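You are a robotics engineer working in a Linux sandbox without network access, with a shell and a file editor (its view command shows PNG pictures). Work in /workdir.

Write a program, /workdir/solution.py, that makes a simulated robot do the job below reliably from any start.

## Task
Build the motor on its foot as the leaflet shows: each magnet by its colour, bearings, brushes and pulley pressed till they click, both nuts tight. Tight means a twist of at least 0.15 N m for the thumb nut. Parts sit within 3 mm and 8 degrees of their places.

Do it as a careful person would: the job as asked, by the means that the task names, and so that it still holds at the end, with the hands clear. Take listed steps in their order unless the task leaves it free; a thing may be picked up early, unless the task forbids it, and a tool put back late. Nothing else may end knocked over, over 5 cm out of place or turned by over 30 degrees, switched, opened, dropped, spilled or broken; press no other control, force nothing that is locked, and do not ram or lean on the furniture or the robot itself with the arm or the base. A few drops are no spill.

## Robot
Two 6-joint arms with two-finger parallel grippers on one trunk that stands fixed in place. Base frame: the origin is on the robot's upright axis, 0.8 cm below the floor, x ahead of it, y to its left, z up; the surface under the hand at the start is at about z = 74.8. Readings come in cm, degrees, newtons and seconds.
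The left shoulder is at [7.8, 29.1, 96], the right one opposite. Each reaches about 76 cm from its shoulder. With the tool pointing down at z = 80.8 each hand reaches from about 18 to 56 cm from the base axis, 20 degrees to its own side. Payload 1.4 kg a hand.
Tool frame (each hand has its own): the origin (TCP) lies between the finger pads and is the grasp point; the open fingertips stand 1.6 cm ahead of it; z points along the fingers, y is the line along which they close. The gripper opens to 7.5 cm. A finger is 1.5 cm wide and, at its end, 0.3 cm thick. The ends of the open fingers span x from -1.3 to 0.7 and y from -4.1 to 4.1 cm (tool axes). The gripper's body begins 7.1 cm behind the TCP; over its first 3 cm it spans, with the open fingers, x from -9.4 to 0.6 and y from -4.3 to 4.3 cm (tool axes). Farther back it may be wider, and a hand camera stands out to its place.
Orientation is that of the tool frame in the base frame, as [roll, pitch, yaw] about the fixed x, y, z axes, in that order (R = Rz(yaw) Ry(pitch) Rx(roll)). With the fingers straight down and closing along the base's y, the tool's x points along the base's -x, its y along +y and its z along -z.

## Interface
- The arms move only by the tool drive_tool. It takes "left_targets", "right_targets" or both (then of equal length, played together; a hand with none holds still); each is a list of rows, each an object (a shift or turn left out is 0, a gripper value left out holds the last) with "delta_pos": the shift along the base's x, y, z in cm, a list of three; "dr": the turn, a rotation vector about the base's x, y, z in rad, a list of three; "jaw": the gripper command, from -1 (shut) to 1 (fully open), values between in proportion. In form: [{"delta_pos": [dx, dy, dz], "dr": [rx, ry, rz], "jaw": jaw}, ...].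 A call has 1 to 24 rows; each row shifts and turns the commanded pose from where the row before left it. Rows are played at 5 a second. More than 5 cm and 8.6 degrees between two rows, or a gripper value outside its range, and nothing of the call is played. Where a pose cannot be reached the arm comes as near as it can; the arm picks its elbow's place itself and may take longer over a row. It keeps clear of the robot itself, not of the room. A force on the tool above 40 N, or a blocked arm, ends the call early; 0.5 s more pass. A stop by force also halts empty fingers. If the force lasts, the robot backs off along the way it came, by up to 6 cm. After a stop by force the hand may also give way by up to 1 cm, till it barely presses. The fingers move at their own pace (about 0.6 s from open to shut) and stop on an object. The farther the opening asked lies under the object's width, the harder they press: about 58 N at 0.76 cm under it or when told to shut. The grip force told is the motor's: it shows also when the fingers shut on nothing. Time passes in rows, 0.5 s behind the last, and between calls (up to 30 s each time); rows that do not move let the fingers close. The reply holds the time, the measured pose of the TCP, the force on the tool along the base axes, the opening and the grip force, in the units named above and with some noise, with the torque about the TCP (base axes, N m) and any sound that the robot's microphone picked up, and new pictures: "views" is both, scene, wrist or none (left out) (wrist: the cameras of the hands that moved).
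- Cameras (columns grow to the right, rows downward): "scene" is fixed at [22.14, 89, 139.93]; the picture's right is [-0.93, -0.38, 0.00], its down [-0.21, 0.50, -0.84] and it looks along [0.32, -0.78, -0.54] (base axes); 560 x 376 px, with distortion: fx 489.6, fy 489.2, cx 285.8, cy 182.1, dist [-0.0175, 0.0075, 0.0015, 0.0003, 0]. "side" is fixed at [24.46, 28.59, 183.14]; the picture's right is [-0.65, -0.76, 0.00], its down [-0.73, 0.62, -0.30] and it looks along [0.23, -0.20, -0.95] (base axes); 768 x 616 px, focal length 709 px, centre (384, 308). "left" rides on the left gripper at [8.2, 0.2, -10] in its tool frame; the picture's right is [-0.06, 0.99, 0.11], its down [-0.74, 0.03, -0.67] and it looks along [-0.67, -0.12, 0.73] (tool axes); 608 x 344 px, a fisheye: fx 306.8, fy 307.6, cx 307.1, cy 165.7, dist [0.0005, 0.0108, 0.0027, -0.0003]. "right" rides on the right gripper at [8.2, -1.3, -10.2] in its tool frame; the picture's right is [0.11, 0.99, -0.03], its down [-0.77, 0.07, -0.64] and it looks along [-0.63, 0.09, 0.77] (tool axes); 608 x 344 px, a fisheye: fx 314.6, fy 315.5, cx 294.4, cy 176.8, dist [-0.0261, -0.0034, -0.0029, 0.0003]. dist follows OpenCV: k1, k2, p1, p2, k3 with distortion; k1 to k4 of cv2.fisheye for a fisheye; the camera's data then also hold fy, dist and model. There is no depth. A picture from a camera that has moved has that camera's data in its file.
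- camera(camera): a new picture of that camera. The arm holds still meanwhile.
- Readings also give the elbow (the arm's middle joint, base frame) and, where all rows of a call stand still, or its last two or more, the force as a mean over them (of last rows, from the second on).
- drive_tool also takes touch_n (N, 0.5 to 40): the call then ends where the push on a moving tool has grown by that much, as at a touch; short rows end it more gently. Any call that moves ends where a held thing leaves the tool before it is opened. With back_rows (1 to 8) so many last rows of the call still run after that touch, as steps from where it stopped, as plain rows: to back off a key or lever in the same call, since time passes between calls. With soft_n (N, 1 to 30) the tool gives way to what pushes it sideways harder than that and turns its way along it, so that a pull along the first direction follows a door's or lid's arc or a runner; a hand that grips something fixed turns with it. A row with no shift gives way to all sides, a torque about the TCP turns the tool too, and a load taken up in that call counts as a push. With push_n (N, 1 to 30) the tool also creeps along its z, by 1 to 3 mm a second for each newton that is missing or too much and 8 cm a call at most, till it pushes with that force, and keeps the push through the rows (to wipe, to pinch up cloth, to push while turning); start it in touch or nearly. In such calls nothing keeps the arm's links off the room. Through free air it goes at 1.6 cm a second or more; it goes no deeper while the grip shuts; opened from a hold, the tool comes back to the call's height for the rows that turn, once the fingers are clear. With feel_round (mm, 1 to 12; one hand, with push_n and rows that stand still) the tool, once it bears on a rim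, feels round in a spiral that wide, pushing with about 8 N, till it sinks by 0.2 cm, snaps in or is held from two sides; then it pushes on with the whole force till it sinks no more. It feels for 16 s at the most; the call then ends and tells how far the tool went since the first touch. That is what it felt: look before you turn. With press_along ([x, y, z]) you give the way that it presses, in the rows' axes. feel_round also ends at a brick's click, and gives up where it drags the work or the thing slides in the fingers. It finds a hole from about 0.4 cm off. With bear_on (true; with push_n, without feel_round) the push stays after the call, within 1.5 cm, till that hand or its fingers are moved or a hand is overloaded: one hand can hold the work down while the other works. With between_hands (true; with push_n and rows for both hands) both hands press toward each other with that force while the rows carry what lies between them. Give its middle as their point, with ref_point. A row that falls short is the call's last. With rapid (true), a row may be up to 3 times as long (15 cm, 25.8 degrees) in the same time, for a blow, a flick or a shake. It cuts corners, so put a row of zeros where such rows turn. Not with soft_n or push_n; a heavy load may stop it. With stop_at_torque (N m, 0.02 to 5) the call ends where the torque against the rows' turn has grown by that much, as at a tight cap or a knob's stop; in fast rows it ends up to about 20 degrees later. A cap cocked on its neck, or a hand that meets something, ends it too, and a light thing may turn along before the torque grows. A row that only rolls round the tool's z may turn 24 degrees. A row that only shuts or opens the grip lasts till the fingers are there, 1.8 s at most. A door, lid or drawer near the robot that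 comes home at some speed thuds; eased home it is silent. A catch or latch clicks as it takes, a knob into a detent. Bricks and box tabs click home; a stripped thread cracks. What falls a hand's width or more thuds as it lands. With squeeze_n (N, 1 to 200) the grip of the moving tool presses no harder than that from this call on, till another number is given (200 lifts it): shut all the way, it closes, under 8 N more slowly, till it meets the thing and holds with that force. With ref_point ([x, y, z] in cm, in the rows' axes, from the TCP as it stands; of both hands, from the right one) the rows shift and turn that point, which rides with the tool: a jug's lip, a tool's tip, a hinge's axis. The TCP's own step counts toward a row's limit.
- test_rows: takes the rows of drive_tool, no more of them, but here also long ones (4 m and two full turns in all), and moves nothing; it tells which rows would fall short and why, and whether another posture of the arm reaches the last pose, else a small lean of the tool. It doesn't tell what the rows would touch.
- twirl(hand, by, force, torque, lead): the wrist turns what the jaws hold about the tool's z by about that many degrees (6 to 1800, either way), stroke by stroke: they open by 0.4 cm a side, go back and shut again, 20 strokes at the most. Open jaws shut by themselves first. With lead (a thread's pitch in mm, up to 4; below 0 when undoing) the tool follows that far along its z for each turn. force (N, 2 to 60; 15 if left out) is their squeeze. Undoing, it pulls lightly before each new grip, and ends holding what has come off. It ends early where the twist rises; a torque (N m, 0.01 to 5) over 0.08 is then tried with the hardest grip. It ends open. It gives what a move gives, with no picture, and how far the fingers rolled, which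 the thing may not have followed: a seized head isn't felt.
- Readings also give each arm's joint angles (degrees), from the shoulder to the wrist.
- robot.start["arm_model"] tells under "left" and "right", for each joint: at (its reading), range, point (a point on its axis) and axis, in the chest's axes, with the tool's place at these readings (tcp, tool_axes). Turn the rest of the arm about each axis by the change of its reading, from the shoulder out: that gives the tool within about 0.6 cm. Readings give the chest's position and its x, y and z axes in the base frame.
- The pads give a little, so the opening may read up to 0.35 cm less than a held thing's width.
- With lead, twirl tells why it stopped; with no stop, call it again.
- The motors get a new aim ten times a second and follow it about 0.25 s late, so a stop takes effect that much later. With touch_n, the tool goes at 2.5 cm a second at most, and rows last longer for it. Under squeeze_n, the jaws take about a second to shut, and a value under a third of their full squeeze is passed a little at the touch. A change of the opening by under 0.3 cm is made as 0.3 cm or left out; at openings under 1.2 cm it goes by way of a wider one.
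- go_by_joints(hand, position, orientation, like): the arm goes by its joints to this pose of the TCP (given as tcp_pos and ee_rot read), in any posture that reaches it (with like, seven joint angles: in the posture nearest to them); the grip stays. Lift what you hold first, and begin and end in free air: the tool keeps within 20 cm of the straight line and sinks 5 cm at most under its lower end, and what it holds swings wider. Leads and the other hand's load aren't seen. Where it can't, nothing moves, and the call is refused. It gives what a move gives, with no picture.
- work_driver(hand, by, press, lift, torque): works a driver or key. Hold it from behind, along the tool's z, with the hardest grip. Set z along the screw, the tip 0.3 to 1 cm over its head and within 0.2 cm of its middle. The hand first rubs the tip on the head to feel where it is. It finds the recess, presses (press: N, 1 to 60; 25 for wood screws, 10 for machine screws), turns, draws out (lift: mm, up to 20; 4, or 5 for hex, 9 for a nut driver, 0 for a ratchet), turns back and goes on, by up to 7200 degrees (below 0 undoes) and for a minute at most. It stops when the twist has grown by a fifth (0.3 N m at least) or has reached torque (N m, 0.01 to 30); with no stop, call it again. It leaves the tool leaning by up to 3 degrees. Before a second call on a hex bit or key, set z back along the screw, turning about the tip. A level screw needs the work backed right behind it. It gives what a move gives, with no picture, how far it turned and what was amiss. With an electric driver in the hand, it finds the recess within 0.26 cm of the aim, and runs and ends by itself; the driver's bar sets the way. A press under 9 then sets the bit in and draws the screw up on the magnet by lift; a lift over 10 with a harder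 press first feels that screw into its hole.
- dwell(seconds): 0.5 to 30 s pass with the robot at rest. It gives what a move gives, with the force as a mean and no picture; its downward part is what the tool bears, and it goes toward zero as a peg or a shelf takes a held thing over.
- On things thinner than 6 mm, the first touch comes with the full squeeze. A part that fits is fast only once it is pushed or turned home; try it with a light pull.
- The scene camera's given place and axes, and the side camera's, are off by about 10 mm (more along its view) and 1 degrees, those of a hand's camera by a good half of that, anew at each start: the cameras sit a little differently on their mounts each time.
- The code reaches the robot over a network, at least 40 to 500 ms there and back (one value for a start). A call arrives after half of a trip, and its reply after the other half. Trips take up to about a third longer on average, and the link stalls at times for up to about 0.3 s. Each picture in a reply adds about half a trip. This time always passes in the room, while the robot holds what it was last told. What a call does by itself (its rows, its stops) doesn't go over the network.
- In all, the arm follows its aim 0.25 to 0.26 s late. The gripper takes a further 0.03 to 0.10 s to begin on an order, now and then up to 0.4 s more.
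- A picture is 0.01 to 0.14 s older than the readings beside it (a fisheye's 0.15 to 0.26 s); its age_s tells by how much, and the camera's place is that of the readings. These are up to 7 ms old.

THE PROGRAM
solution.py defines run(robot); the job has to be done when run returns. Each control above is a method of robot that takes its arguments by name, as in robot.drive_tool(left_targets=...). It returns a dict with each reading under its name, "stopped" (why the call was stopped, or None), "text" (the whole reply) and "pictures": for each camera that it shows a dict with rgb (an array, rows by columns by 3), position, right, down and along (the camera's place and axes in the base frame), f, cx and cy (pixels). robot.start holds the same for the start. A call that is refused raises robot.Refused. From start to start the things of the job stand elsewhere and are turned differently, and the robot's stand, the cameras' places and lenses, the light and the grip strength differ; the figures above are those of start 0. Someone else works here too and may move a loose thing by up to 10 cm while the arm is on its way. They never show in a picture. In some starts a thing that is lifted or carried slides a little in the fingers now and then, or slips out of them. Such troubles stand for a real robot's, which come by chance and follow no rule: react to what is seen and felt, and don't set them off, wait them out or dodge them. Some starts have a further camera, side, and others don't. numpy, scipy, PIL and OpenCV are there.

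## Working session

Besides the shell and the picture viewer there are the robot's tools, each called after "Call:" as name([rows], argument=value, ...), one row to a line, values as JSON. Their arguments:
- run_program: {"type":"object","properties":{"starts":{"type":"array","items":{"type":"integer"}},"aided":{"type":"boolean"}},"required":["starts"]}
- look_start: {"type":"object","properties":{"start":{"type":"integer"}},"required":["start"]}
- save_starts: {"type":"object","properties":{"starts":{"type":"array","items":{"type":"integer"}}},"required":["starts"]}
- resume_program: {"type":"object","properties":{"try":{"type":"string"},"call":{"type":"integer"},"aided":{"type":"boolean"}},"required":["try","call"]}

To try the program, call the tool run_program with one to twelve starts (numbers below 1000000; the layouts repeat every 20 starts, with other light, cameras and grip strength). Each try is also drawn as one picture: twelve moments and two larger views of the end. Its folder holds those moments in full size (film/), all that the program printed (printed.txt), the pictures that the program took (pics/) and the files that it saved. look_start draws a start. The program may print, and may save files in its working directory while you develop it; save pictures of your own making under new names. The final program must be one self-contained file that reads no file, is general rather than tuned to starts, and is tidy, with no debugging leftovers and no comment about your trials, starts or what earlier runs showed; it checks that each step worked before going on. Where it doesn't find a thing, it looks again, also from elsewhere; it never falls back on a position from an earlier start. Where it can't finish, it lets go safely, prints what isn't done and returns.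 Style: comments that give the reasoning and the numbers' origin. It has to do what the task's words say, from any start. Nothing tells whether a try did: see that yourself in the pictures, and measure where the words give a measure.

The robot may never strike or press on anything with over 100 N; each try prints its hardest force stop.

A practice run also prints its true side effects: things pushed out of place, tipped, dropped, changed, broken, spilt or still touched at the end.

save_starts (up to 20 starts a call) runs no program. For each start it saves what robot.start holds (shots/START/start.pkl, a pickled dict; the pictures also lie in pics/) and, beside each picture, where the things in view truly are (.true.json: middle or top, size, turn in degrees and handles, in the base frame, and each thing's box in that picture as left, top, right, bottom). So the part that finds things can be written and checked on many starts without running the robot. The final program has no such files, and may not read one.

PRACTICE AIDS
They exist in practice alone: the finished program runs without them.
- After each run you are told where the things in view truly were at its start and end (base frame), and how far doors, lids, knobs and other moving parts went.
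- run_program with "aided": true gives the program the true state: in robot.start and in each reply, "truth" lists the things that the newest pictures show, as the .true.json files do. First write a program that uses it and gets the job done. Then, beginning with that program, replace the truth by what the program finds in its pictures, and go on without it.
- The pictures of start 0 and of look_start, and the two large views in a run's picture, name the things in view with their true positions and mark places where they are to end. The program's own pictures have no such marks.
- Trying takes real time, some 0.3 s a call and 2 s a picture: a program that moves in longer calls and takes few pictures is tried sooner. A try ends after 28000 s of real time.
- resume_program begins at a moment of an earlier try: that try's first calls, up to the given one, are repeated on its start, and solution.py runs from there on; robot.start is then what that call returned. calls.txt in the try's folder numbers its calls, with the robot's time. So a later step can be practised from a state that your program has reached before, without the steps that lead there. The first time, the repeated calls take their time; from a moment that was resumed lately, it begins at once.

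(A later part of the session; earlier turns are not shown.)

```bash
cd /workdir && cat src/i_find.py src/i_watch.py src/k_fitter.py
```

```text
# ---------------------------------------------------------------- finding the parts

# Mean and spread of each material's log brightness, red over green and green over blue, all against the table's.
COLOURS = {
    "dark": ((-0.6, 0.12, -0.21), (0.4, 0.07, 0.08)), "steel": ((-0.35, 0.1, -0.13), (0.42, 0.09, 0.08)),
    "light": ((0.25, 0.11, -0.22), (0.28, 0.06, 0.06)), "cream": ((0.22, 0.14, -0.11), (0.28, 0.05, 0.06)),
    "red": ((-0.65, 1.1, -0.13), (0.35, 0.27, 0.18)), "blue": ((-0.25, -0.36, -0.75), (0.32, 0.16, 0.18)),
    "brass": ((-0.15, 0.3, 0.48), (0.38, 0.08, 0.18)), "yellow": ((0.2, 0.3, 0.9), (0.36, 0.1, 0.25)),
    "copper": ((-0.4, 0.75, 0.4), (0.4, 0.18, 0.28)), "orange": ((0.0, 0.44, 0.02), (0.3, 0.13, 0.1)),
    "wood": ((0.0, 0.34, 0.18), (0.4, 0.06, 0.09))}
CHANNEL = {name: k for k, name in enumerate(COLOURS)}
# The colour that gives a part away, and how many there are.
KIT = {"foot": ("dark", 1), "block": ("wood", 1), "can": ("steel", 1), "armature": ("copper", 1), "shield": ("light", 1),
       "fan": ("cream", 1), "red magnet": ("red", 1), "blue magnet": ("blue", 1), "pulley": ("dark", 1),
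       "bearing": ("orange", 2), "nut": ("brass", 2), "brush": ("yellow", 2), "spacer": ("brass", 1)}


def likeness(misses):
    """Near 1 within two spreads, and a half at 2.8."""
    return 1 / (1 + ((misses ** 2).sum(-1) / 8) ** 3)


def faces(kind):
    """The ways in which a part may lie, each with the turns about the upright that look different."""
    up, over, side, back, edge = (about(axis, turn) for axis, turn in [([1, 0, 0], a) for a in (0, 180, 90, -90)] + [([0, 1, 0], 90)])
    full, half = range(0, 360, 15), range(0, 180, 15)
    return {"foot": [(up, half), (up, full[12:])], "block": [(up, half), (up, full[12:]), (over, half)], "shield": [(up, half), (over, half)],
            "magnet": [(side, half), (up, full), (back, half)], "brush": [(side, full), (edge, full), (up, half[::2]), (over, half[::2])],
            "armature": [(up, [0]), (about([1, 0, 0], 68), full), (about([1, 0, 0], 108), full)], "fan": [(up, [0, 15, 30]), (over, [0])],
            "nut": [(up, [0]), (over, [0]), (side, full[::2])]}.get(kind.split()[-1], [(up, [0]), (side, half)])


class Finder:
    """Looks for parts in registered views: colour suggests places, the outline picks the pose, the edges confirm it."""
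    CELL = 4                           # map cells to a cell of the search

    def __init__(self, room, views, known=()):
        self.room, self.table, self.views, self.known = room, room.table, views, []
        self.rejected = []
        self.cells = self.table.points(np.stack(np.meshgrid(*(np.arange(0, n, self.CELL) for n in MAP_SIZE)), -1) + 1.5)
        self.maps = [self.materials(view) for view in views]
        self.votes = {height: [self.voters(view, height) for view in views] for height in (0.6, 1.8, 5.0)}
        # Parts lie in gaps of the bare table that are less than 16 cm wide; the leaflet and the room are wider.
        bare = np.pad((self.table.weight[::self.CELL, ::self.CELL] > 0).astype(np.uint8), 20)
        bare = cv2.morphologyEx(bare, cv2.MORPH_OPEN, disc(2))
        self.on_table = cv2.morphologyEx(bare, cv2.MORPH_CLOSE, disc(16))[20:-20, 20:-20]
        for body in known:
            self.explain(body)

    def materials(self, view):
        """For each pixel, in 255ths, how like each material it is, and last how unlike the table."""
        logs = np.log(blur(view.rgb.astype(np.float32), 0.6) + 8)
        tint = tints(logs) - self.table.tint[view.arm.side]
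        bare = (np.abs(tint[..., 0]) < 0.06) * (np.abs(tint[..., 1]) < 0.2) * view.free
        light, share = (cv2.resize(blur(cv2.resize(a.astype(np.float32), None, fx=1 / 8, fy=1 / 8, interpolation=cv2.INTER_AREA), 6), a.shape[::-1])
                        for a in (bare * logs[..., 1], bare))
        bright = logs[..., 1] - (light + 0.01 * light.sum() / (share.sum() + 1e-6)) / (share + 0.01)
        colour = np.dstack([bright, tint @ np.linalg.inv([[-0.4, 1], [0.6, 0.3]])]).astype(np.float32)
        # The table's grain is redder than its ground, and shadows make it darker.
        thing = 1 - likeness((np.dstack([bright, tint]) - [-0.06, 0, 0.06]) / [0.13, 0.028, 0.075])
        layers = [likeness((colour - np.float32(mean)) / np.float32(width)) * thing for mean, width in COLOURS.values()]
        for metal in ("steel", "brass", "copper"):
            layers[CHANNEL[metal]] = np.maximum(layers[CHANNEL[metal]], np.clip(5 * bright - 1.1, 0, 0.5))       # it may glare
        return (255 * np.array([*layers, thing]) * view.free).astype(np.uint8)

    def pixels(self, view, points):
        uv = view.project(points).round().astype(np.int32)
        return np.clip(uv[..., 1], 0, view.lens.shape[0] - 1), np.clip(uv[..., 0], 0, view.lens.shape[1] - 1)

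    def voters(self, view, height):
        pixels = self.pixels(view, self.cells + height * UP)
        return pixels, view.free[pixels] / (1 + (np.linalg.norm(self.cells - view.T[:3, 3], axis=-1) / 45) ** 6).astype(np.float32)

    def explain(self, body):
        """Takes a body's own pixels out of the search."""
        self.known.append(body)
        own = [CHANNEL[prism.colour] for prism in body.shape.prisms]
        for view, maps in zip(self.views, self.maps):
            mask = np.zeros(view.lens.shape, np.uint8)
            if unit(body.middle() - view.T[:3, 3]) @ view.T[:3, 2] > 0.3:
                for prism in body.shape.prisms:
                    cv2.fillConvexPoly(mask, cv2.convexHull(view.project(body.world(prism.corners())).round().astype(np.int32)), 1)
                rows, columns = cv2.dilate(mask, disc(2)).nonzero()
                maps[:, rows, columns] = maps[:, rows, columns] * (1 - maps[own][:, rows, columns].max(0) / 255)
                maps[-1, rows, columns] = 0

    def places(self, kind, count):
        """Points on the table where most views show a patch of the part's colour and size."""
        channel, radius = CHANNEL[KIT[kind][0]], np.sort(np.ptp(SHAPES[kind].box, axis=0))[1] / 2 * GRID / self.CELL
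        merit = np.zeros(self.cells.shape[:2], np.float32)
        for votes in (votes for height, votes in self.votes.items() if height < SHAPES[kind].box[1, 2]):
            share = sum(maps[channel][pixels] * weight for maps, (pixels, weight) in zip(self.maps, votes)) / (sum(w for _, w in votes) + 0.1)
            share = (share / 255) ** 2 * self.on_table
            merit = np.maximum(merit, blur(share, 0.5 * radius) - blur(share, 1.3 * radius + 1))
        found = []
        while len(found) < count and merit.max() > (0.2 * found[0][0] if found else 0.005):
            found.append((merit.max(), self.cells.reshape(-1, 3)[merit.argmax()]))
            merit[np.linalg.norm(self.cells - found[-1][1], axis=-1) < radius * self.CELL / GRID + 1] = 0
        return [place for _, place in found]

    def witnesses(self, body, count=3):
        """The views that show a place best."""
        points = body.corners()[::3] * 0.7 + 0.3 * body.middle()
        merits = [unhidden(view, points, self.known).mean() / ((view.T[:3, 3] - body.middle()) ** 2).sum() for view in self.views]
        return [k for k in np.argsort(merits)[:-count - 1:-1] if merits[k] > 0.25 * max(merits)]

    def overlap(self, body, which, shifts):
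        """For each shift of the body, the share that its outline and colours have in common with what is seen there."""
        common, joint, size = np.zeros(len(shifts)), np.full(len(shifts), 5.0), 26
        for k in which:
            view, maps, eye = self.views[k], self.maps[k], self.views[k].T[:3, 3]
            axes = np.linalg.svd((body.middle() - eye)[None])[2][1:]
            steps = np.linspace(-1, 1, size) * (np.abs((body.corners() - body.middle()) @ axes.T).max() * 1.25 + 0.25)
            points = body.middle() + np.stack(np.meshgrid(steps, steps), -1).reshape(-1, 2) @ axes
            rays = unit(points - eye)
            depths = body.entries(eye, rays)
            inside = np.isfinite(depths.min(0))
            points[inside] = eye + rays[inside] * depths.min(0)[inside, None]
            outside = cv2.distanceTransform((~inside).reshape(size, size).astype(np.uint8), cv2.DIST_L2, 3).ravel()
            seen = unhidden(view, points, self.known)
            channels = np.array([CHANNEL[prism.colour] for prism in body.shape.prisms])[depths.argmin(0)[inside & seen]]
            own, round_about = (self.pixels(view, points[chosen & seen] + shifts[:, None]) for chosen in (inside, (outside > 0) & (outside < 3.2)))
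            common += (0.8 * maps[(channels, *own)] + 0.2 * maps[np.unique(channels)[:, None, None], own[0], own[1]].max(0, initial=0)).sum(1) / 255
            joint += len(channels) + maps[-1][round_about].sum(1) / 255
        return common / joint

    def guesses(self, kind, scale, place):
        """For each face that the part may lie on, its likeliest pose near a place, with the overlap and the views."""
        reach = 0.35 * SHAPES[kind].radius + 0.5
        shifts = np.array(list(itertools.product(*[np.linspace(-reach, reach, 11)] * 2, [0])))
        for face, turns in faces(kind):
            trials, which = [], None
            for turn in turns:
                body = Body(kind, pose(about(UP, turn) @ face), scale)
                body.T = shifted(grounded(body, place[2]), (place - body.middle()) * [1, 1, 0])
                which = which or self.witnesses(body)
                shares = self.overlap(body, which, shifts)
                trials.append((shares.max(), body.at(shifted(body.T, shifts[shares.argmax()])), which))
            yield max(trials, key=lambda trial: trial[0])

    def confirm(self, body, which, sizing=False):
        """Fits a guess to the edges, and rates it by both outline and edges."""
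        views = [self.views[k] for k in which]
        basis = on_table(0 if is_round(body) and upright(body) else 7, 0.12 + 0.05 * body.shape.radius)
        for _ in range(3 * sizing):
            body.scale *= Fit([body], views, basis, self.known, zoom=0.04).size
        fit = Fit([body], views, basis, self.known, rounds=4, zoom=0.015)
        body.info = (self.overlap(body, which, np.zeros((1, 3)))[0], fit.support)
        return math.sqrt(body.info[0] * fit.support)

    def fits_in(self, body):
        inner = 0.8 * body.corners() + 0.2 * body.middle()
        return all(other.distance(inner).min() > -0.15 and np.linalg.norm(other.middle() - body.middle()) > 1.2 for other in self.known)

    def search(self, kind, scale, count):
        """Likely parts of a kind, as pairs of rating and body. Without a scale, their size is measured too."""
        places, found = self.places(kind, count + 4), []
        for block in (body for body in self.known if body.kind == "block" and body.T[2, 2] > 0 and kind == "brush"):
            places = [block.world([POCKET, 0, 0.6]), *(block.world([x, 0, 0.8]) for x in SLOTS), *(p for p in places if block.distance(p[None])[0] > 0.3)]
        for place in places:
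            guesses = list(self.guesses(kind, scale or 1.0, place))
            least = max(0.7 * max(share for share, _, _ in guesses), 0.2)
            rated = [(self.confirm(body, which, not scale), body) for share, body, which in guesses if share > least]
            found += sorted((pair for pair in rated if self.fits_in(pair[1])), key=lambda pair: pair[0])[-1:]
            if sum(merit > 0.55 for merit, _ in found) >= count:
                break
        return found

    def collect(self, wanted, scale):
        """Finds what it can of a list of kinds. Where two kinds claim one place, the better match has it."""
        wanted, found = list(wanted), []
        for least in (0.47, 0.36):
            rated = [pair for kind in dict.fromkeys(wanted) for pair in self.search(kind, scale, wanted.count(kind))]
            for merit, body in sorted(rated, key=lambda pair: -pair[0]):
                if merit > least and body.kind in wanted and self.fits_in(body):
                    wanted.remove(body.kind)
                    found.append(body)
                    self.explain(body)
                    body.merit = merit
                elif self.fits_in(body):
                    self.rejected.append((merit, body))
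        return found


# ---------------------------------------------------------------- choosing where to look from

class Outlook:
    """What a hand's camera would see from a tool pose."""
    project = View.project

    def __init__(self, arm, tool, width):
        self.lens, self.T = arm.lens, tool @ arm.mount
        self.hands = lambda: ((tool, width), (arm.other.tool(), arm.other.width))


def insight(view, body, others, point, reach):
    """How well (an inverse covariance) a body's edges round a point tell its place in a view."""
    eye = view.T[:3, 3]
    points, directions = body.edges(eye)
    near = np.linalg.norm(points - point, axis=1) < reach
    points, directions = points[near], directions[near]
    seen = unhidden(view, points, [b for b in others if b is not body])
    across = unit(np.cross(points[seen] - eye, directions[seen])) * view.lens.focal[0] / np.linalg.norm(point - eye)
    return across.T @ across / (20 + len(across)) / 0.3 ** 2


def outlooks(room, arm, point, rng, near=21, far=35, count=9000):
    """Joint angles, well clear of everything, from which the arm's camera has a point in its picture."""
    azimuth, height = rng.uniform(0, 2 * math.pi, count), np.radians(rng.uniform(15, 70, count))
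    along = np.c_[np.cos(azimuth) * np.cos(height), np.sin(azimuth) * np.cos(height), -np.sin(height)]
    right = unit(np.cross(UP, along))
    # The point is to lie in the half of the picture that the fingers leave free.
    aside = Rotation.from_euler("ZYX", rng.uniform([-170, -34, -19], [170, 34, -3], (count, 3)), degrees=True).as_matrix()
    cameras = np.tile(np.eye(4), (count, 1, 1))
    cameras[:, :3, :3] = np.stack([right, np.cross(along, right), along], -1) @ aside
    cameras[:, :3, 3] = point - along * rng.uniform(near, far, (count, 1))
    q, margins = arm.kin.solve(cameras @ inverse(arm.mount))
    q = q[margins > 6]
    for every in (6, 1):
        balls = arm_balls(arm, q, OPEN)[:, ::-every]
        q = q[(room.gaps(balls).min(1) > 2.2) & (room.arm_gaps(arm, balls).min(1) > 1.5)]
    return q


def best_outlook(room, arm, bodies, point, known, rng, reach=3.0):
    """Where an arm's camera adds most to what the known views tell of the bodies' places round a point."""
    before = [sum((insight(view, body, room.bodies, point, reach) for view in known), np.eye(3) / 0.3 ** 2) for body in bodies]

    def doubt(q):
        view = Outlook(arm, arm.kin.forward(q), OPEN)
        return sum(np.trace(np.linalg.inv(H + insight(view, body, room.bodies, point, reach))) for body, H in zip(bodies, before))

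    here = arm.angles()
    found = [(doubt(q), q) for q in outlooks(room, arm, point, rng)[:70]]
    if arm.width > OPEN - 0.5 and room.arm_gaps(arm, arm_balls(arm, here, OPEN)).min() > 1.0:
        found.append((0.7 * doubt(here), None))
    if not found:
        raise Failure("there is no room to look")
    return min(found, key=lambda pair: pair[0])[1]


# ---------------------------------------------------------------- guiding a part to its place

class Fitter(Worker):
    def look_at_motor(self, arm, shaken=0.0):
        """A view whose pose is tied to the motor's edges, so that errors of the table's map drop out."""
        view = self.look(arm)
        others = self.room.without(*self.motor)
        if arm.held:
            arm.held.T = arm.tool() @ arm.hold
        if shaken:
            fit = Fit(self.motor, [view], on_table(8 * shaken, shaken), others)
            say("  motor moved", fit.twist[2:5] * [57, 1, 1], "sup %.2f" % fit.support)
        copies = [body.at(body.T) for body in self.motor]
        lever = np.eye(6)
        lever[3:, :3] = np.cross(np.eye(3), view.T[:3, 3] - copies[0].middle())
        doubt = lever @ np.linalg.inv(view.information) @ lever.T * 4 + spread(0.1, 0.04) ** 2
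        fit = Fit(copies, [view], np.linalg.cholesky(doubt), others, rounds=2, search=False, zoom=0.0)
        view.T, view.fit = inverse(fit.change) @ view.T, fit
        arm.believe(view.T @ inverse(arm.mount))
        if arm.held:
            arm.held.T = arm.tool() @ arm.hold
        return view

    def watch(self, arm, bodies, point, known, reach=3.0):
        q = best_outlook(self.room, arm, bodies, point, known, self.rng, reach)
        if q is not None:
            self.go(arm, q, OPEN)
        return self.look_at_motor(arm)

    def aim(self, arm, goal, point):
        """Sets the held part so that the shoulder alone lowers it to its goal pose. Returns how high above that it is."""
        inside = apply(arm.hold, point)
        for attempt in range(6):
            if is_round(arm.held):
                goal = goal @ pose(about(UP, signed_angle(goal[:3, 0], arm.held.T[:3, 0], goal[:3, 2])))
            T, way = goal @ inverse(arm.hold), arm.sinking(inside) / arm.sinking(inside)[2]
            miss = apply(arm.tool(), inside) - apply(T, inside)
            height, before = miss[2], arm.q
            if attempt == 5:
                break
            if height < 0.15 or np.linalg.norm(miss - way * 0.45) > 0.5:
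                arm.follow(arm.line(shifted(T, 1.3 * UP), shifted(T, 0.5 * way)), 0.6, free=height > 0.15)
            else:
                arm.trim(shifted(T, way * np.clip(height, 0.35, 0.6)), inside, across=0.035, along=0.2, tilt=1.0 if arm.held.shape.radius > 4 else 2.0)
            if arm.q is before:
                break
            self.look_at_motor(arm)
        say("  aimed", attempt, miss - way * height, "h %.2f" % height, difference(arm.tool(), T)[:3] * 57)
        return height

    def sight(self, arm, target, point):
        """Measures, with both cameras, the held part and the loose part that it is to go onto."""
        body = arm.held
        views = [self.look_at_motor(arm, 0.05)]
        views.append(self.watch(arm.other, [body, target], apply(body.T, point), views, max(3.0, body.shape.radius)))
        if target.kind == "armature":
            fit = Fit([target], views, spread((1.5, 1.5, 0), (0.03, 0.03, 0.05)), self.room.without(target), rounds=4, pivot=target.T[:3, 3])
            say("  armature", fit.twist * [57, 57, 57, 1, 1, 1], "sup %.2f" % fit.support, target.T[:2, 2] * 57)
        self.measure_hold(arm, views)
        self.views = views

    def enter(self, arm, gate, target, point=(0, 0, 0), depth=0.15):
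        """Leads the held part into an opening; gate() is its pose when it stands at the mouth."""
        for shift in ((0, 0), (0, 0), (0.08, 0), (-0.08, 0), (0, 0.08), (0, -0.08)):
            arm.follow(arm.line(shifted(gate() @ inverse(arm.hold), 1.3 * UP), shifted(gate() @ inverse(arm.hold), 0.7 * UP)), 0.8)
            self.sight(arm, target, point)
            height = self.aim(arm, shifted(gate(), [*shift, 0]), point)
            self.lower(arm, height + 0.7, apply(arm.hold, point))
            self.look_at_motor(arm)
            sunk = apply(gate(), point) - apply(arm.held.T, point)
            say("  enter", shift, "at", -sunk, tr(arm.held.kind)[-2:])
            snap(self, arm.held.kind)
            if sunk[2] > depth:
                return
        raise Failure(f"the {arm.held.kind} doesn't go in")

    def bear_down(self, arm, point):
        """Pushes down, harder and harder, at a point of the tool till something snaps home."""
        arm.push_point, touch, clicked = point, arm.q, False
        before = apply(arm.tool(), point)
        for force in range(5, 34, 3):
            stopped = arm.play([touch] * 3, push=-force * UP)
            clicked = bool(arm.reply.get("heard"))
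            if stopped or clicked:
                break
        say("  press", force, arm.force, apply(arm.tool(), point) - before)
        arm.play([arm.q] * 4, push=np.zeros(3))
        arm.push_point = TIP
        return clicked

    def press(self, arm, T, opening):
        """Presses down with the fingertips, which touch at tool pose T, till something clicks."""
        self.go(arm, shifted(T, 1.5 * UP), opening) if np.abs(difference(arm.tool(), T)[:5] * [6, 6, 6, 1, 1]).max() > 1.5 else arm.grip(opening)
        arm.follow(arm.line(shifted(T, 1.3 * UP), shifted(T, 0.5 * UP)), 0.8)
        self.look_at_motor(arm)
        way = arm.sinking(TIP) / arm.sinking(TIP)[2]
        arm.trim(shifted(T, 0.4 * way), across=0.07, along=0.2)
        self.lower(arm, (arm.tool() - T)[2, 3] + 0.3)
        say("  touch at", apply(arm.tool(), TIP) - apply(T, TIP))
        clicked = self.bear_down(arm, TIP)
        self.slide(arm, 2 * UP)
        return clicked
```

```bash
cd /workdir && cat src/j_hands.py exp/steps.py
```

```text
# ---------------------------------------------------------------- looking, picking and placing

# Postures whose pictures overlap and cover an arm's side of the table, with the fingers 15 cm or more above it.
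SURVEY = np.array([[-35, 12, 92, 76, 90, 0], [-25, 42, 58, 70, 90, -80], [-10, 42, 58, 80, 110, 70], [0, 0, 110, 70, 90, 0],
                   [10, 42, 58, 75, 70, -70], [25, 45, 55, 60, 90, 0], [30, 42, 58, 75, 70, 85], [50, 25, 80, 75, 105, 90],
                   [50, 10, 95, 75, 90, 20]], float)
HAND_HEIGHT = 25.0                     # the hands start about this far above the table


class Worker:
    def __init__(self, robot):
        self.robot = robot
        self.arms = left, right = [Arm(robot, "left"), Arm(robot, "right")]
        left.other, right.other = right, left
        self.table = Table(left.reading[2, 3] - HAND_HEIGHT)
        self.room = Room(self.table)
        self.rng = np.random.default_rng(0)
        self.motor, self.keep_free = [], []

    def picture(self, arm):
        reply = self.robot.camera(camera=arm.side)
        return View(arm, reply["pictures"][arm.side])

    def look(self, arm):
        view = self.picture(arm)
        self.table.register(view)
        arm.believe(view.T @ inverse(arm.mount))
        return view

    def survey(self):
        views = []
        self.arms[1].follow([SURVEY[0]])
        for arm in self.arms:
            own = []
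            for q in SURVEY:
                arm.follow([q], 4.0, jaw=0)
                own.append(self.picture(arm))
            arm.follow([HOME], 4.0, jaw=OPEN)
            own.append(self.picture(arm))
            find_mount(arm, own[::3])
            views += own
        for view in views:
            view.T = view.predicted()
        self.table.calibrate(self.arms, views)
        return views

    def headroom(self, arm, T, width):
        """How far above pose T the hand is out from between things."""
        heights = np.array([0, 1.5, 3, 4.5, 6, 8, 10, 12])
        q, margins = arm.kin.solve([shifted(T, height * UP) for height in heights])
        count = max(np.cumprod(margins > 3).sum(), 1)
        gaps = self.room.gaps(arm_balls(arm, q[:count], width), (arm.held,)).min(1)
        return heights[np.minimum(gaps, 1.8).argmax()]

    def go(self, arm, goal, jaw=None):
        """Moves through free air to a tool pose or to joint angles; the other arm makes way if it has to."""
        width = arm.width if jaw is None else jaw
        rise = self.headroom(arm, arm.tool(), arm.width)
        if rise:
            self.slide(arm, rise * UP, 1.5)
        T = goal if np.ndim(goal) == 2 else arm.kin.forward(goal)
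        rise = self.headroom(arm, T, width)
        q = arm.kin.solve([shifted(T, rise * UP), T])[0]
        free = self.room.arm_gaps(arm, arm_balls(arm, q, width)).min() > 0
        corners = self.room.route(arm, q[0], width) if free else None
        if corners is None and goal is not HOME and np.abs(arm.other.angles() - HOME).max() > 5:
            self.go(arm.other, HOME)
            corners = self.room.route(arm, q[0], width)
        if corners is None:
            raise Failure(f"the {arm.side} arm finds no free way")
        if np.abs(q[0] - arm.q).max() > 20:
            arm.residue = np.zeros(6)
        stopped = arm.follow(corners, jaw=jaw) or rise and arm.follow(arm.line(shifted(T, 0.8 * rise * UP), T), 1.2)
        if stopped:
            raise Failure(f"the {arm.side} arm was stopped: {stopped}")

    def slide(self, arm, shift, step=1.0, **options):
        return arm.follow(arm.line(shifted(arm.tool(), shift)), step, **options)

    def locate(self, arm, body, turn, shift):
        """Finds a body on the table anew. It lies at a known height, so a misfit in height is the camera's."""
        view = self.look(arm)
        fit = Fit([body], [view], spread((0, 0, turn), (shift, shift, 0.08)), self.room.without(body))
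        body.T = shifted(body.T, -fit.twist[5] * UP)
        arm.believe(shifted(arm.tool(), -fit.twist[5] * UP))
        return fit

    def pick(self, grasp):
        arm, body = grasp.arm, grasp.body
        T = body.T @ inverse(grasp.hold)
        rise = min(body.corners()[:, 2].max() - apply(T, TIP)[2], 2.5) + 1.8
        self.go(arm, shifted(T, rise * UP), grasp.opening)
        fit = self.locate(arm, body, 4, 0.3)
        say("pick", body.kind, arm.side, "lean %.0f open %.1f" % (lean(arm.tool()), grasp.opening), fit.twist[2:], "sup %.2f" % fit.support)
        if fit.support < 0.2:
            raise Failure(f"the {body.kind} isn't where it was")
        T = body.T @ inverse(grasp.hold)
        arm.follow(arm.line(shifted(T, (rise - 1.3) * UP)), 1.0)
        arm.follow(arm.line(shifted(T, 0.2 * UP)), 0.7)
        fit = self.locate(arm, body, 1, 0.1)
        T = body.T @ inverse(grasp.hold)
        e0 = apply(T, TIP) - apply(arm.tool(), TIP)
        e1 = arm.trim(T)
        say("  refit", fit.twist[3:], "err", e0, e1)
        arm.grip(0)
        self.take_up(grasp)

    def scoop(self, body, block):
        """Takes a brush that lies in the block's round pocket. The tapered fingers only fit in as they close."""
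        headings, leans = (a.ravel() for a in np.meshgrid(np.arange(-180, 180, 4), np.arange(20, 49, 4)))
        opening = 2.3 * body.scale

        def poses(depth):
            # This offset from the pocket's middle lets both edges of the fingers meet its rim together.
            aside = compass(*headings) * (0.027 * leans - 0.47)[:, None]
            return downward(block.world([POCKET, 0, 2.4 - depth]) + aside + np.outer(0.6 * np.sin(np.radians(leans)), UP), headings, leans)

        tools = poses(0.7)
        costs = np.array([rating(self.room, arm, tools, opening, block) + reach_cost(self.room, arm, poses(1.7)) for arm in self.arms])
        side, k = np.unravel_index((costs + leans / 12 + 12 * np.abs(tools[:, :3, 1] @ body.T[:3, 2])).argmin(), costs.shape)
        if np.isinf(costs.min()):
            raise Failure("no hand can get at the pocket")
        arm = self.arms[side]
        self.go(arm, poses(-2.5)[k], opening)
        self.locate(arm, block, 2, 0.3)
        way = arm.sinking(TIP) / arm.sinking(TIP)[2]
        arm.follow(arm.line(shifted(poses(1.0)[k], 1.4 * way)), 0.7)
        self.locate(arm, block, 0.5, 0.1)
        fit = self.locate(arm, body, 5, 0.15)
        e = arm.trim(shifted(poses(1.0)[k], 1.3 * way), across=0.06, along=0.3)
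        say("scoop", arm.side, headings[k], leans[k], "skew", arm.tool()[:3, 1] @ body.T[:3, 2], e, fit.support, block.local(body.middle()))
        self.lower(arm, 0.8)
        for width in (opening, opening - 0.31, opening - 0.62):
            arm.play([arm.command] * 2, jaw=width)
            self.land(arm)
            say("  at", arm.width, block.local(apply(arm.tool(), [0.63, 0, 1.6])), arm.force)
            self.views = [self.picture(arm)]
            snap(self, "scoop")
        arm.grip(0)
        self.locate(arm, block, 2, 0.3)
        return self.take_up(Grasp(arm, body, None, 1.18 * body.scale, opening, np.sign(arm.tool()[:3, 1] @ body.T[:3, 0]) * np.eye(3)[0]))

    def take_up(self, grasp):
        """Checks what the shut fingers hold, and lifts it."""
        arm, body = grasp.arm, grasp.body
        skew, tips = signed_angle(body.T[:3, :3] @ grasp.way, arm.tool()[:3, 1], UP), apply(arm.tool(), TIP)
        body.T = pose(about(UP, skew), tips) @ shifted(body.T, -tips)
        fit = self.locate(arm, body, 3 + 0.2 * abs(skew), 0.15 + 0.005 * abs(skew))
        arm.held, arm.hold = body, inverse(arm.tool()) @ body.T
        say("  width", arm.width, "%.2f" % grasp.width, "skew %.0f moved" % skew, fit.twist[2:], "sup %.2f" % fit.support)
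        if abs(arm.width + 0.15 - grasp.width) > 0.45:
            self.let_go(arm, grasp.opening, 3)
            raise Failure(f"the fingers missed the {body.kind}")
        weight = WEIGHTS.get(body.kind, 0.1) * body.scale ** 3
        arm.expect_weight(0.4 * weight)
        self.slide(arm, 3 * UP, push=weight * UP)
        return grasp

    def let_go(self, arm, opening, rise):
        arm.held.T = arm.tool() @ arm.hold
        arm.grip(min(opening, OPEN))
        arm.held = arm.hold = None
        self.slide(arm, rise * UP)

    def best_goal(self, grasp, goals, extra=0.0):
        """Of several poses, the one in which the part is best set down as it now sits in the fingers."""
        arm = grasp.arm
        for lift in (0.1, 0.4):
            costs = rating(self.room, arm, shifted(goals @ inverse(arm.hold), lift * UP), grasp.opening, grasp.body) + extra
            if np.isfinite(costs.min()):
                return goals[costs.argmin()]
        raise Failure(f"the {grasp.body.kind} can't be set down as it is held")

    def set_down(self, grasp, goal):
        arm, body = grasp.arm, grasp.body
        self.go(arm, shifted(goal @ inverse(arm.hold), 2 * UP))
        self.measure_hold(arm, [self.look(arm)])
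        T = goal @ inverse(arm.hold)
        arm.follow(arm.line(shifted(T, 0.5 * UP)), 0.8)
        self.land(arm)
        say("  down", difference(arm.tool(), T) * [57, 57, 57, 1, 1, 1])
        self.let_go(arm, grasp.opening, 3.5)
        body.T = resting(body, self.table.z)
        fit = self.locate(arm, body, 4, 0.4)
        say("  rests", fit.twist[2:], "sup %.2f" % fit.support, tr(body.kind))

    def lower(self, arm, depth, point=TIP):
        """Lowers the hand by the shoulder alone, so that no other joint breaks loose."""
        turn = depth / -arm.sinking(point)[2]
        return arm.play([arm.q + [0, arm.band(arm.q)[1] + turn * share, 0, 0, 0, 0] for share in np.linspace(0, 1, 7)])

    def land(self, arm, point=TIP):
        """Lowers the hand, half a centimetre at a time, till something bears it."""
        for _ in range(5):
            before, turn = apply(arm.tool(), point)[2], 0.5 / -arm.sinking(point)[2]
            start = max(arm.command[1], arm.q[1] + arm.band(arm.q)[1])
            arm.play([np.r_[arm.q[0], start + turn * share, arm.q[2:]] for share in (0.3, 0.7, 1)])
            if before - apply(arm.tool(), point)[2] < 0.2:
                break

    def measure_hold(self, arm, views):
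        """Finds how the part sits in the fingers: it can turn about their closing line and slide between the pads."""
        body = arm.held
        body.T = arm.tool() @ arm.hold
        basis = np.kron(np.eye(2), arm.tool()[:3, :3]) @ spread((0.7, 2.5, 0.7), (0.15, 0.05, 0.15))
        fit = Fit([body], views, basis, self.room.without(body), rounds=4, pivot=apply(arm.tool(), TIP))
        before, arm.hold = arm.hold, inverse(arm.tool()) @ body.T
        say("  weight %.1f" % arm.push[2], "hold change", difference(arm.hold, before) * [57, 57, 57, 1, 1, 1], "sup %.2f" % fit.support, fit.count, np.sqrt(np.diag(fit.doubt)) * [57, 57, 57, 10, 10, 10])
        return fit

    def free_spots(self, body, count=6):
        """Places on the table that an arm reaches easily, with the most room round them; some lie between the arms."""
        spots = np.array([[x, y, self.table.z] for x in range(30, 54, 2) for y in range(-36, 37, 2)], float)
        room = np.min([other.distance(spots + 0.5 * UP) - 0.4 * np.ptp(other.corners()[:, 2]) for other in self.room.without(body)], 0)
        reach = np.array([np.linalg.norm((spots - arm.kin.base)[:, :2], axis=1) for arm in self.arms])
        costs = 10 / np.maximum(room - 0.6 * body.shape.radius, 0.01) + np.clip(reach.max(0) - 52, 0, 10) / 6
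        costs += np.maximum(np.abs(reach.min(0) - 40) - 5, 0)
        for balls in self.keep_free:
            low = balls[balls[:, 2] - balls[:, 3] < body.corners()[:, 2].max() + 2]
            if len(low):
                costs[(cdist(spots[:, :2], low[:, :2]) - low[:, 3]).min(1) < body.shape.radius + 1.5] = np.inf
        found = []
        while len(found) < count and costs.min() < 12:
            found.append(spots[costs.argmin()])
            costs[np.linalg.norm(spots - found[-1], axis=1) < 7] = np.inf
        return found

    def stops(self, body):
        """Poses in which the body can be laid down for a change of grasp."""
        faces = [resting(body, self.table.z)]
        if body.kind.endswith("magnet") and not upright(body):
            # Set on its end a little askew, a magnet rights itself; that spares the hand some of the quarter turn.
            faces += [pose(about([1, 0, 0], tilt)) for tilt in (-5, 5, 175, 185)]
        centred = [shifted(T, -body.at(T).middle() * [1, 1, 0]) for T in faces]
        centred = [grounded(body.at(T), 0.0) for T in centred]
        return [turned @ T for spot in self.free_spots(body) for T in centred for turned in spun(pose(None, spot), 12)]

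    def fetch(self, body, goals, rise, liking):
        """Takes a body so that it can be set into one of the goal poses, changing the grasp on the table if need be."""
        for _ in range(7):
            if body.kind in TWO_ENDED and body.T[2, 2] < -0.7:
                body.T = reversed_pose(body, body.T)
            t0 = time.time()
            try:
                plan = Transfer(self.room, self.arms, body, goals, self.stops(body), liking, rise, self.rng)
            except Failure:
                self.make_room(body)
                continue
            say("fetch", body.kind, "hops", len(plan.best_way()) // 2, "cost %.1f" % plan.onward[0], "%.1fs" % (time.time() - t0))
            try:
                self.pick(plan.grasp)
            except Failure as failure:
                say("FAILURE", failure)
                self.find_again(body, plan.grasp.arm)
                continue
            if plan.direct:
                return plan.grasp
            self.set_down(plan.grasp, self.best_goal(plan.grasp, plan.ends, plan.end_costs))
        raise Failure(f"the {body.kind} can't be brought into a good grasp")

    def loose(self):
        return [body for body in self.room.without(*self.motor) if body.kind in PINCHES]

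    def put_aside(self, bodies, balls):
        """Moves loose parts to where they don't touch the balls."""
        self.keep_free.append(balls)
        try:
            for body in sorted(bodies, key=lambda body: body.T[0, 3]):
                goals = np.array(self.stops(body))
                grasp = self.fetch(body, goals, 0.0, lambda T: (lean(T) / 70) ** 2)
                self.set_down(grasp, self.best_goal(grasp, goals))
        finally:
            self.keep_free.pop()

    def make_room(self, body):
        """Clears away the fewest parts that keep an arm from a body."""
        movable, options = [other for other in self.loose() if other is not body], []
        for arm in self.arms:
            poses, rows = trial_grasps(body, body.corners()[:, 2].min(), self.rng, 3000)
            chosen = self.rng.permutation(np.flatnonzero(np.isfinite(reach_cost(self.room, arm, poses))))[:60]
            for T, width in zip(poses[chosen], rows[chosen, 0]):
                balls = swollen(arm, arm_balls(arm, arm.kin.solve(T)[0], min(width + 1, OPEN)))
                if self.room.gaps(balls, (body, *movable)).min() > 0:
                    options.append(([other for other in movable if (other.distance(balls[:, :3]) - balls[:, 3]).min() < 0.3], balls))
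        if not options or len(self.keep_free) > 2:
            raise Failure(f"no hand can get at the {body.kind}")
        say("make room", body.kind, [b.kind for b in min(options, key=lambda option: len(option[0]))[0]])
        self.put_aside(*min(options, key=lambda option: len(option[0])))

def straight(T): return ((lean(T) - 5) / 12) ** 2
def on(w,body,x=0,y=0,z=0,turn=0): return body.T@pose(about(UP,turn),np.array([x,y,z])*w.scale)
def loose(w,kind): return min([b for b in w.room.without(*w.motor) if b.kind==kind],key=lambda b:b.T[0,3])
def bring(w,b,goals,liking=straight):
    g=w.fetch(b,goals,2.0,liking);goal=w.best_goal(g,goals)
    w.go(g.arm,shifted(goal@inverse(g.arm.hold),2.0*UP));w.look_at_motor(g.arm)
    return g,g.arm,goal
def gate(target,goal):
    rel=inverse(target.T)@goal
    return lambda: target.T@rel
def sink(w,arm,z):
    """down the guide till the part's origin is at height z"""
    T=shifted(arm.tool(),(z-arm.held.T[2,3]-.25)*UP);arm.follow(arm.line(T),.5,free=False);w.look_at_motor(arm);say('  sunk to',arm.held.T[2,3]-z,tr(arm.held.kind))
def tips_on(arm,P):
    R=arm.tool()[:3,:3];R=Rotation.align_vectors([-UP],[R[:,2]])[0].as_matrix()@R
    return pose(R,P-R@TIP)
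def rel(w,b): return difference(b.T,w.motor[0].T)[3:]@w.motor[0].T[:3,:3]/w.scale
def check(w,arm,b,T,basis=None):
    b.T=T;v=w.look_at_motor(arm);u=w.look_at_motor(arm.other);f=Fit([b],[v,u],spread(1.5,.12),w.room.without(b),rounds=4);w.views=[v,u];snap(w,'done'+b.kind)
    say('CHECK',b.kind,rel(w,b),f.twist[:3]*57,'sup %.2f'%f.support,tr(b.kind,'foot'));w.motor.append(b)
def s_bearing1(w):
    foot=w.motor[0];b=loose(w,'bearing');g,arm,goal=bring(w,b,spun(on(w,foot,z=2.2)))
    end_bearing1(w,g,goal)
def end_bearing1(w,g,goal):
    foot=w.motor[0];arm,b=g.arm,g.body
    w.enter(arm,gate(foot,goal),foot,depth=.1);w.let_go(arm,g.width+.6,1.5);say(tr('bearing'))
    w.press(arm,tips_on(arm,foot.world([0,0,2.7])),1.3);check(w,arm,b,on(w,foot,z=1.75))
def s_magnet(w,kind,turn):
    foot=w.motor[0];b=loose(w,kind);seat=on(w,foot,z=1.6,turn=turn)@pose(None,[0,-.06,0])
    g,arm,goal=bring(w,b,seat[None]);P=np.array([0,2,0])*w.scale
    arm.follow(arm.line(shifted(goal@inverse(arm.hold),1.0*UP)),.8);w.sight(arm,foot,P);snap(w,kind)
    h=w.aim(arm,goal,P);w.lower(arm,h+.3,apply(arm.hold,P));w.look_at_motor(arm);say('  at',rel(w,b),tr(kind))
    w.let_go(arm,g.width+.8,3.);check(w,arm,b,seat)
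def s_red(w): s_magnet(w,'red magnet',180)
def s_blue(w): s_magnet(w,'blue magnet',0)
def s_armature(w):
    foot=w.motor[0];b=loose(w,'armature');g,arm,goal=bring(w,b,spun(on(w,foot,z=4.5)))
    w.enter(arm,gate(foot,goal),foot)
    w.enter(arm,gate(foot,shifted(goal,-2.1*w.scale*UP)),foot);sink(w,arm,foot.world([0,0,1.6])[2])
    w.let_go(arm,3.,4.5);check(w,arm,b,on(w,foot,z=1.6))
def on_shaft(w,kind,z):
    foot=w.motor[0];a=part(w,'armature');b=loose(w,kind);g,arm,goal=bring(w,b,spun(on(w,a,z=10.88)))
    w.enter(arm,gate(a,goal),a);sink(w,arm,foot.world([0,0,z])[2]);return g,arm,b
def s_spacer(w):
    g,arm,b=on_shaft(w,'spacer',6.9);w.let_go(arm,3.,6.);check(w,arm,b,on(w,part(w,'armature'),z=5.08))
def s_can(w):
    foot=w.motor[0];b=loose(w,'can');g,arm,goal=bring(w,b,spun(on(w,foot,z=1.6))) if 0 else (None,)*3
    goals=spun(on(w,foot,z=1.6));g=w.fetch(b,goals,10.,straight);arm=g.arm;goal=shifted(w.best_goal(g,goals),4.4*w.scale*UP)
    w.go(arm,shifted(goal@inverse(arm.hold),8.5*UP));w.look_at_motor(arm)
    arm.follow(arm.line(shifted(goal@inverse(arm.hold),2*UP)),1.2);w.look_at_motor(arm)
    w.enter(arm,gate(foot,goal),foot);sink(w,arm,foot.world([0,0,1.6])[2]);w.let_go(arm,OPEN,7.);check(w,arm,b,on(w,foot,z=1.6))
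def s_shield(w):
    foot=w.motor[0];a=part(w,'armature');b=loose(w,'shield');g,arm,goal=bring(w,b,spun(on(w,foot,z=12.7),2))
    w.enter(arm,lambda:pose(goal[:3,:3],a.world([0,0,10.88])),a)
    w.enter(arm,gate(foot,shifted(goal,-(12.7-9.55)*w.scale*UP)),foot);sink(w,arm,foot.world([0,0,7.8])[2]);w.let_go(arm,OPEN,5.);check(w,arm,b,shifted(goal,-(12.7-7.8)*w.scale*UP))
def s_bearing2(w):
    foot=w.motor[0];g,arm,b=on_shaft(w,'bearing',8.9);w.let_go(arm,g.width+.6,1.5);say(tr('bearing'))
    w.press(arm,tips_on(arm,foot.world([0,0,9.5])),1.3);check(w,arm,b,on(w,foot,z=8.5))
rate=lambda w,arm,T,o,b:rating(w.room,arm,T,o,b)
def s_brush(w,y):
    sh=part(w,'shield');b=min([b for b in w.loose() if b.kind=='brush'],key=lambda b:-b.T[2,2])
    goals=spun(on(w,sh,y=y,z=.85-1.72),2);g=w.fetch(b,goals,2.,lambda T:((lean(T)+5)/35)**2);arm=g.arm;seat=w.best_goal(g,goals);goal=shifted(seat,1.72*w.scale*UP)
    w.go(arm,shifted(goal@inverse(arm.hold),2.0*UP));w.look_at_motor(arm)
    w.enter(arm,gate(sh,goal),sh);sink(w,arm,seat[2,3]);w.bear_down(arm,apply(arm.hold,[0,0,1]));w.let_go(arm,g.width+.6,4.);check(w,arm,b,seat)
def s_brush1(w): s_brush(w,WINDOW)
def stroke(w,arm,b,P):
    turns=np.arange(-200,201,5.);ok=np.isfinite(rate(w,arm,downward(P,turns),3.4,b))
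    run=max((list(g) for k,g in itertools.groupby(range(len(turns)),lambda i:ok[i]) if k),key=len);return turns[run[-1]],turns[run[0]]
def heading(arm,near): return near+signed_angle(-compass(near)[0],arm.tool()[:3,0],UP)
def swing(w,arm,b,to,step,**k):
    now=heading(arm,to+(80 if k else -80));return arm.follow(list(arm.kin.solve(downward(b.world([0,0,.5]),np.linspace(now,to,int(abs(to-now)/7.5)+2)[1:]))[0]),step,**k)
def run_down(w,N):
    arm,b,x,hi,lo=N;foot=w.motor[0]
    for k in range(16):
        st=swing(w,arm,b,lo,5.,free=False,push=-3*UP)
        s='extra %.2f tq %.2f'%(abs((arm.command-arm.q)[5])-arm.band(arm.q)[5],arm.torque[2]);tip=foot.local(apply(arm.tool(),TIP))-[x,0,0]
        arm.held=arm.hold=None;arm.grip(3.4);v=w.look_at_motor(arm,.1)
        b.T=on(w,foot,x=x,z=rel(w,b)[2]-.033);swing(w,arm,b,hi,5.);u=w.look_at_motor(arm,.05)
        f=Fit([b],[v,u],spread(0,(.04,.04,.1)),w.room.without(b));T=downward(b.world([0,0,.5]),[hi])[0];e=apply(T,TIP)-apply(arm.tool(),TIP)
        say(' stroke',k,st,s,'tip',tip,'nut',rel(w,b),'%.2f'%f.support,'back',e,[t['foot_top_z'][0] for t in ROBOT.truth if 'nut' in t['name']],[t['tilt'] for t in ROBOT.truth if 'shield' in t['name']])
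        if rel(w,b)[2]<8.65+.14: break
        arm.trim(T,across=.2,along=.2,tilt=4);arm.grip(0)
    w.motor.append(b)
def s_nut(w,x):
    foot=w.motor[0];b=loose(w,'nut')
    goals=spun(on(w,foot,x=x,z=9.55));g=w.fetch(b,goals,2.,lambda T:(lean(T)/4)**2);arm=g.arm;hi,lo=stroke(w,arm,b,foot.world([x,0,9.15]));say('stroke',hi,lo)
    goal=w.best_goal(g,goals,-30*((goals@inverse(arm.hold))[:,:3,0]@downward(0,[hi-10])[0,:3,0]))
    w.go(arm,shifted(goal@inverse(arm.hold),2.0*UP));w.look_at_motor(arm)
    w.enter(arm,gate(foot,goal),foot,depth=-1);N=(arm,b,x,hi,lo);run_down(w,N);return N
def s_nut1(w): w.n1=s_nut(w,STUD)
def s_nut2(w): w.n2=s_nut(w,-STUD)
def tighten(w,N,limit):
    arm,b,x,hi,lo=N;foot=w.motor[0];say('tighten',x,limit)
    w.go(arm,downward(b.world([0,0,2.5]),[hi])[0],3.4);w.look_at_motor(arm);arm.follow(arm.line(downward(b.world([0,0,.5]),[hi])[0]),.8)
    for k in range(8):
        w.look_at_motor(arm,.05);arm.trim(downward(b.world([0,0,.5]),[hi])[0],across=.2,along=.2,tilt=4);arm.grip(0);out=[]
        for to in np.linspace(hi,lo,9)[1:]:
            swing(w,arm,b,to,5.,free=False,push=-3*UP);extra=abs((arm.command-arm.q)[5])-arm.band(arm.q)[5];out.append('%.1f/%.2f'%(extra,arm.torque[2]))
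            if extra>limit: break
        arm.grip(3.4);w.look_at_motor(arm,.4);say('  ',*out,[t['foot_top_z'][0] for t in ROBOT.truth if 'nut' in t['name']],[(t['tilt'],t['yaw']) for t in ROBOT.truth if 'shield' in t['name']])
        if extra>limit: break
        swing(w,arm,b,hi,5.)
def s_tight(w):
    tighten(w,w.n2,1.);tighten(w,w.n1,1.8);tighten(w,w.n2,1.8);tighten(w,w.n1,1.8)
def s_scoop(w):
    b=loose(w,'brush');g=w.scoop(b,part(w,'block'));w.set_down(g,w.best_goal(g,np.array(w.stops(b))))
def s_brush2(w): s_brush(w,-WINDOW)
def s_fan(w):
    g,arm,b=on_shaft(w,'fan',9.3);w.let_go(arm,g.width+.7,3.5);check(w,arm,b,pose(b.T[:3,:3],w.motor[0].world([0,0,9.3])))
def s_pulley(w):
    g,arm,b=on_shaft(w,'pulley',11.3);w.bear_down(arm,apply(arm.hold,[0,0,.7]));w.let_go(arm,g.width+1,3.);check(w,arm,b,on(w,w.motor[0],z=11.3))
def steps(w,names):
    for n in names.split():
        say('=====',n);globals()['s_'+n](w);checkpoint(n,w)
```

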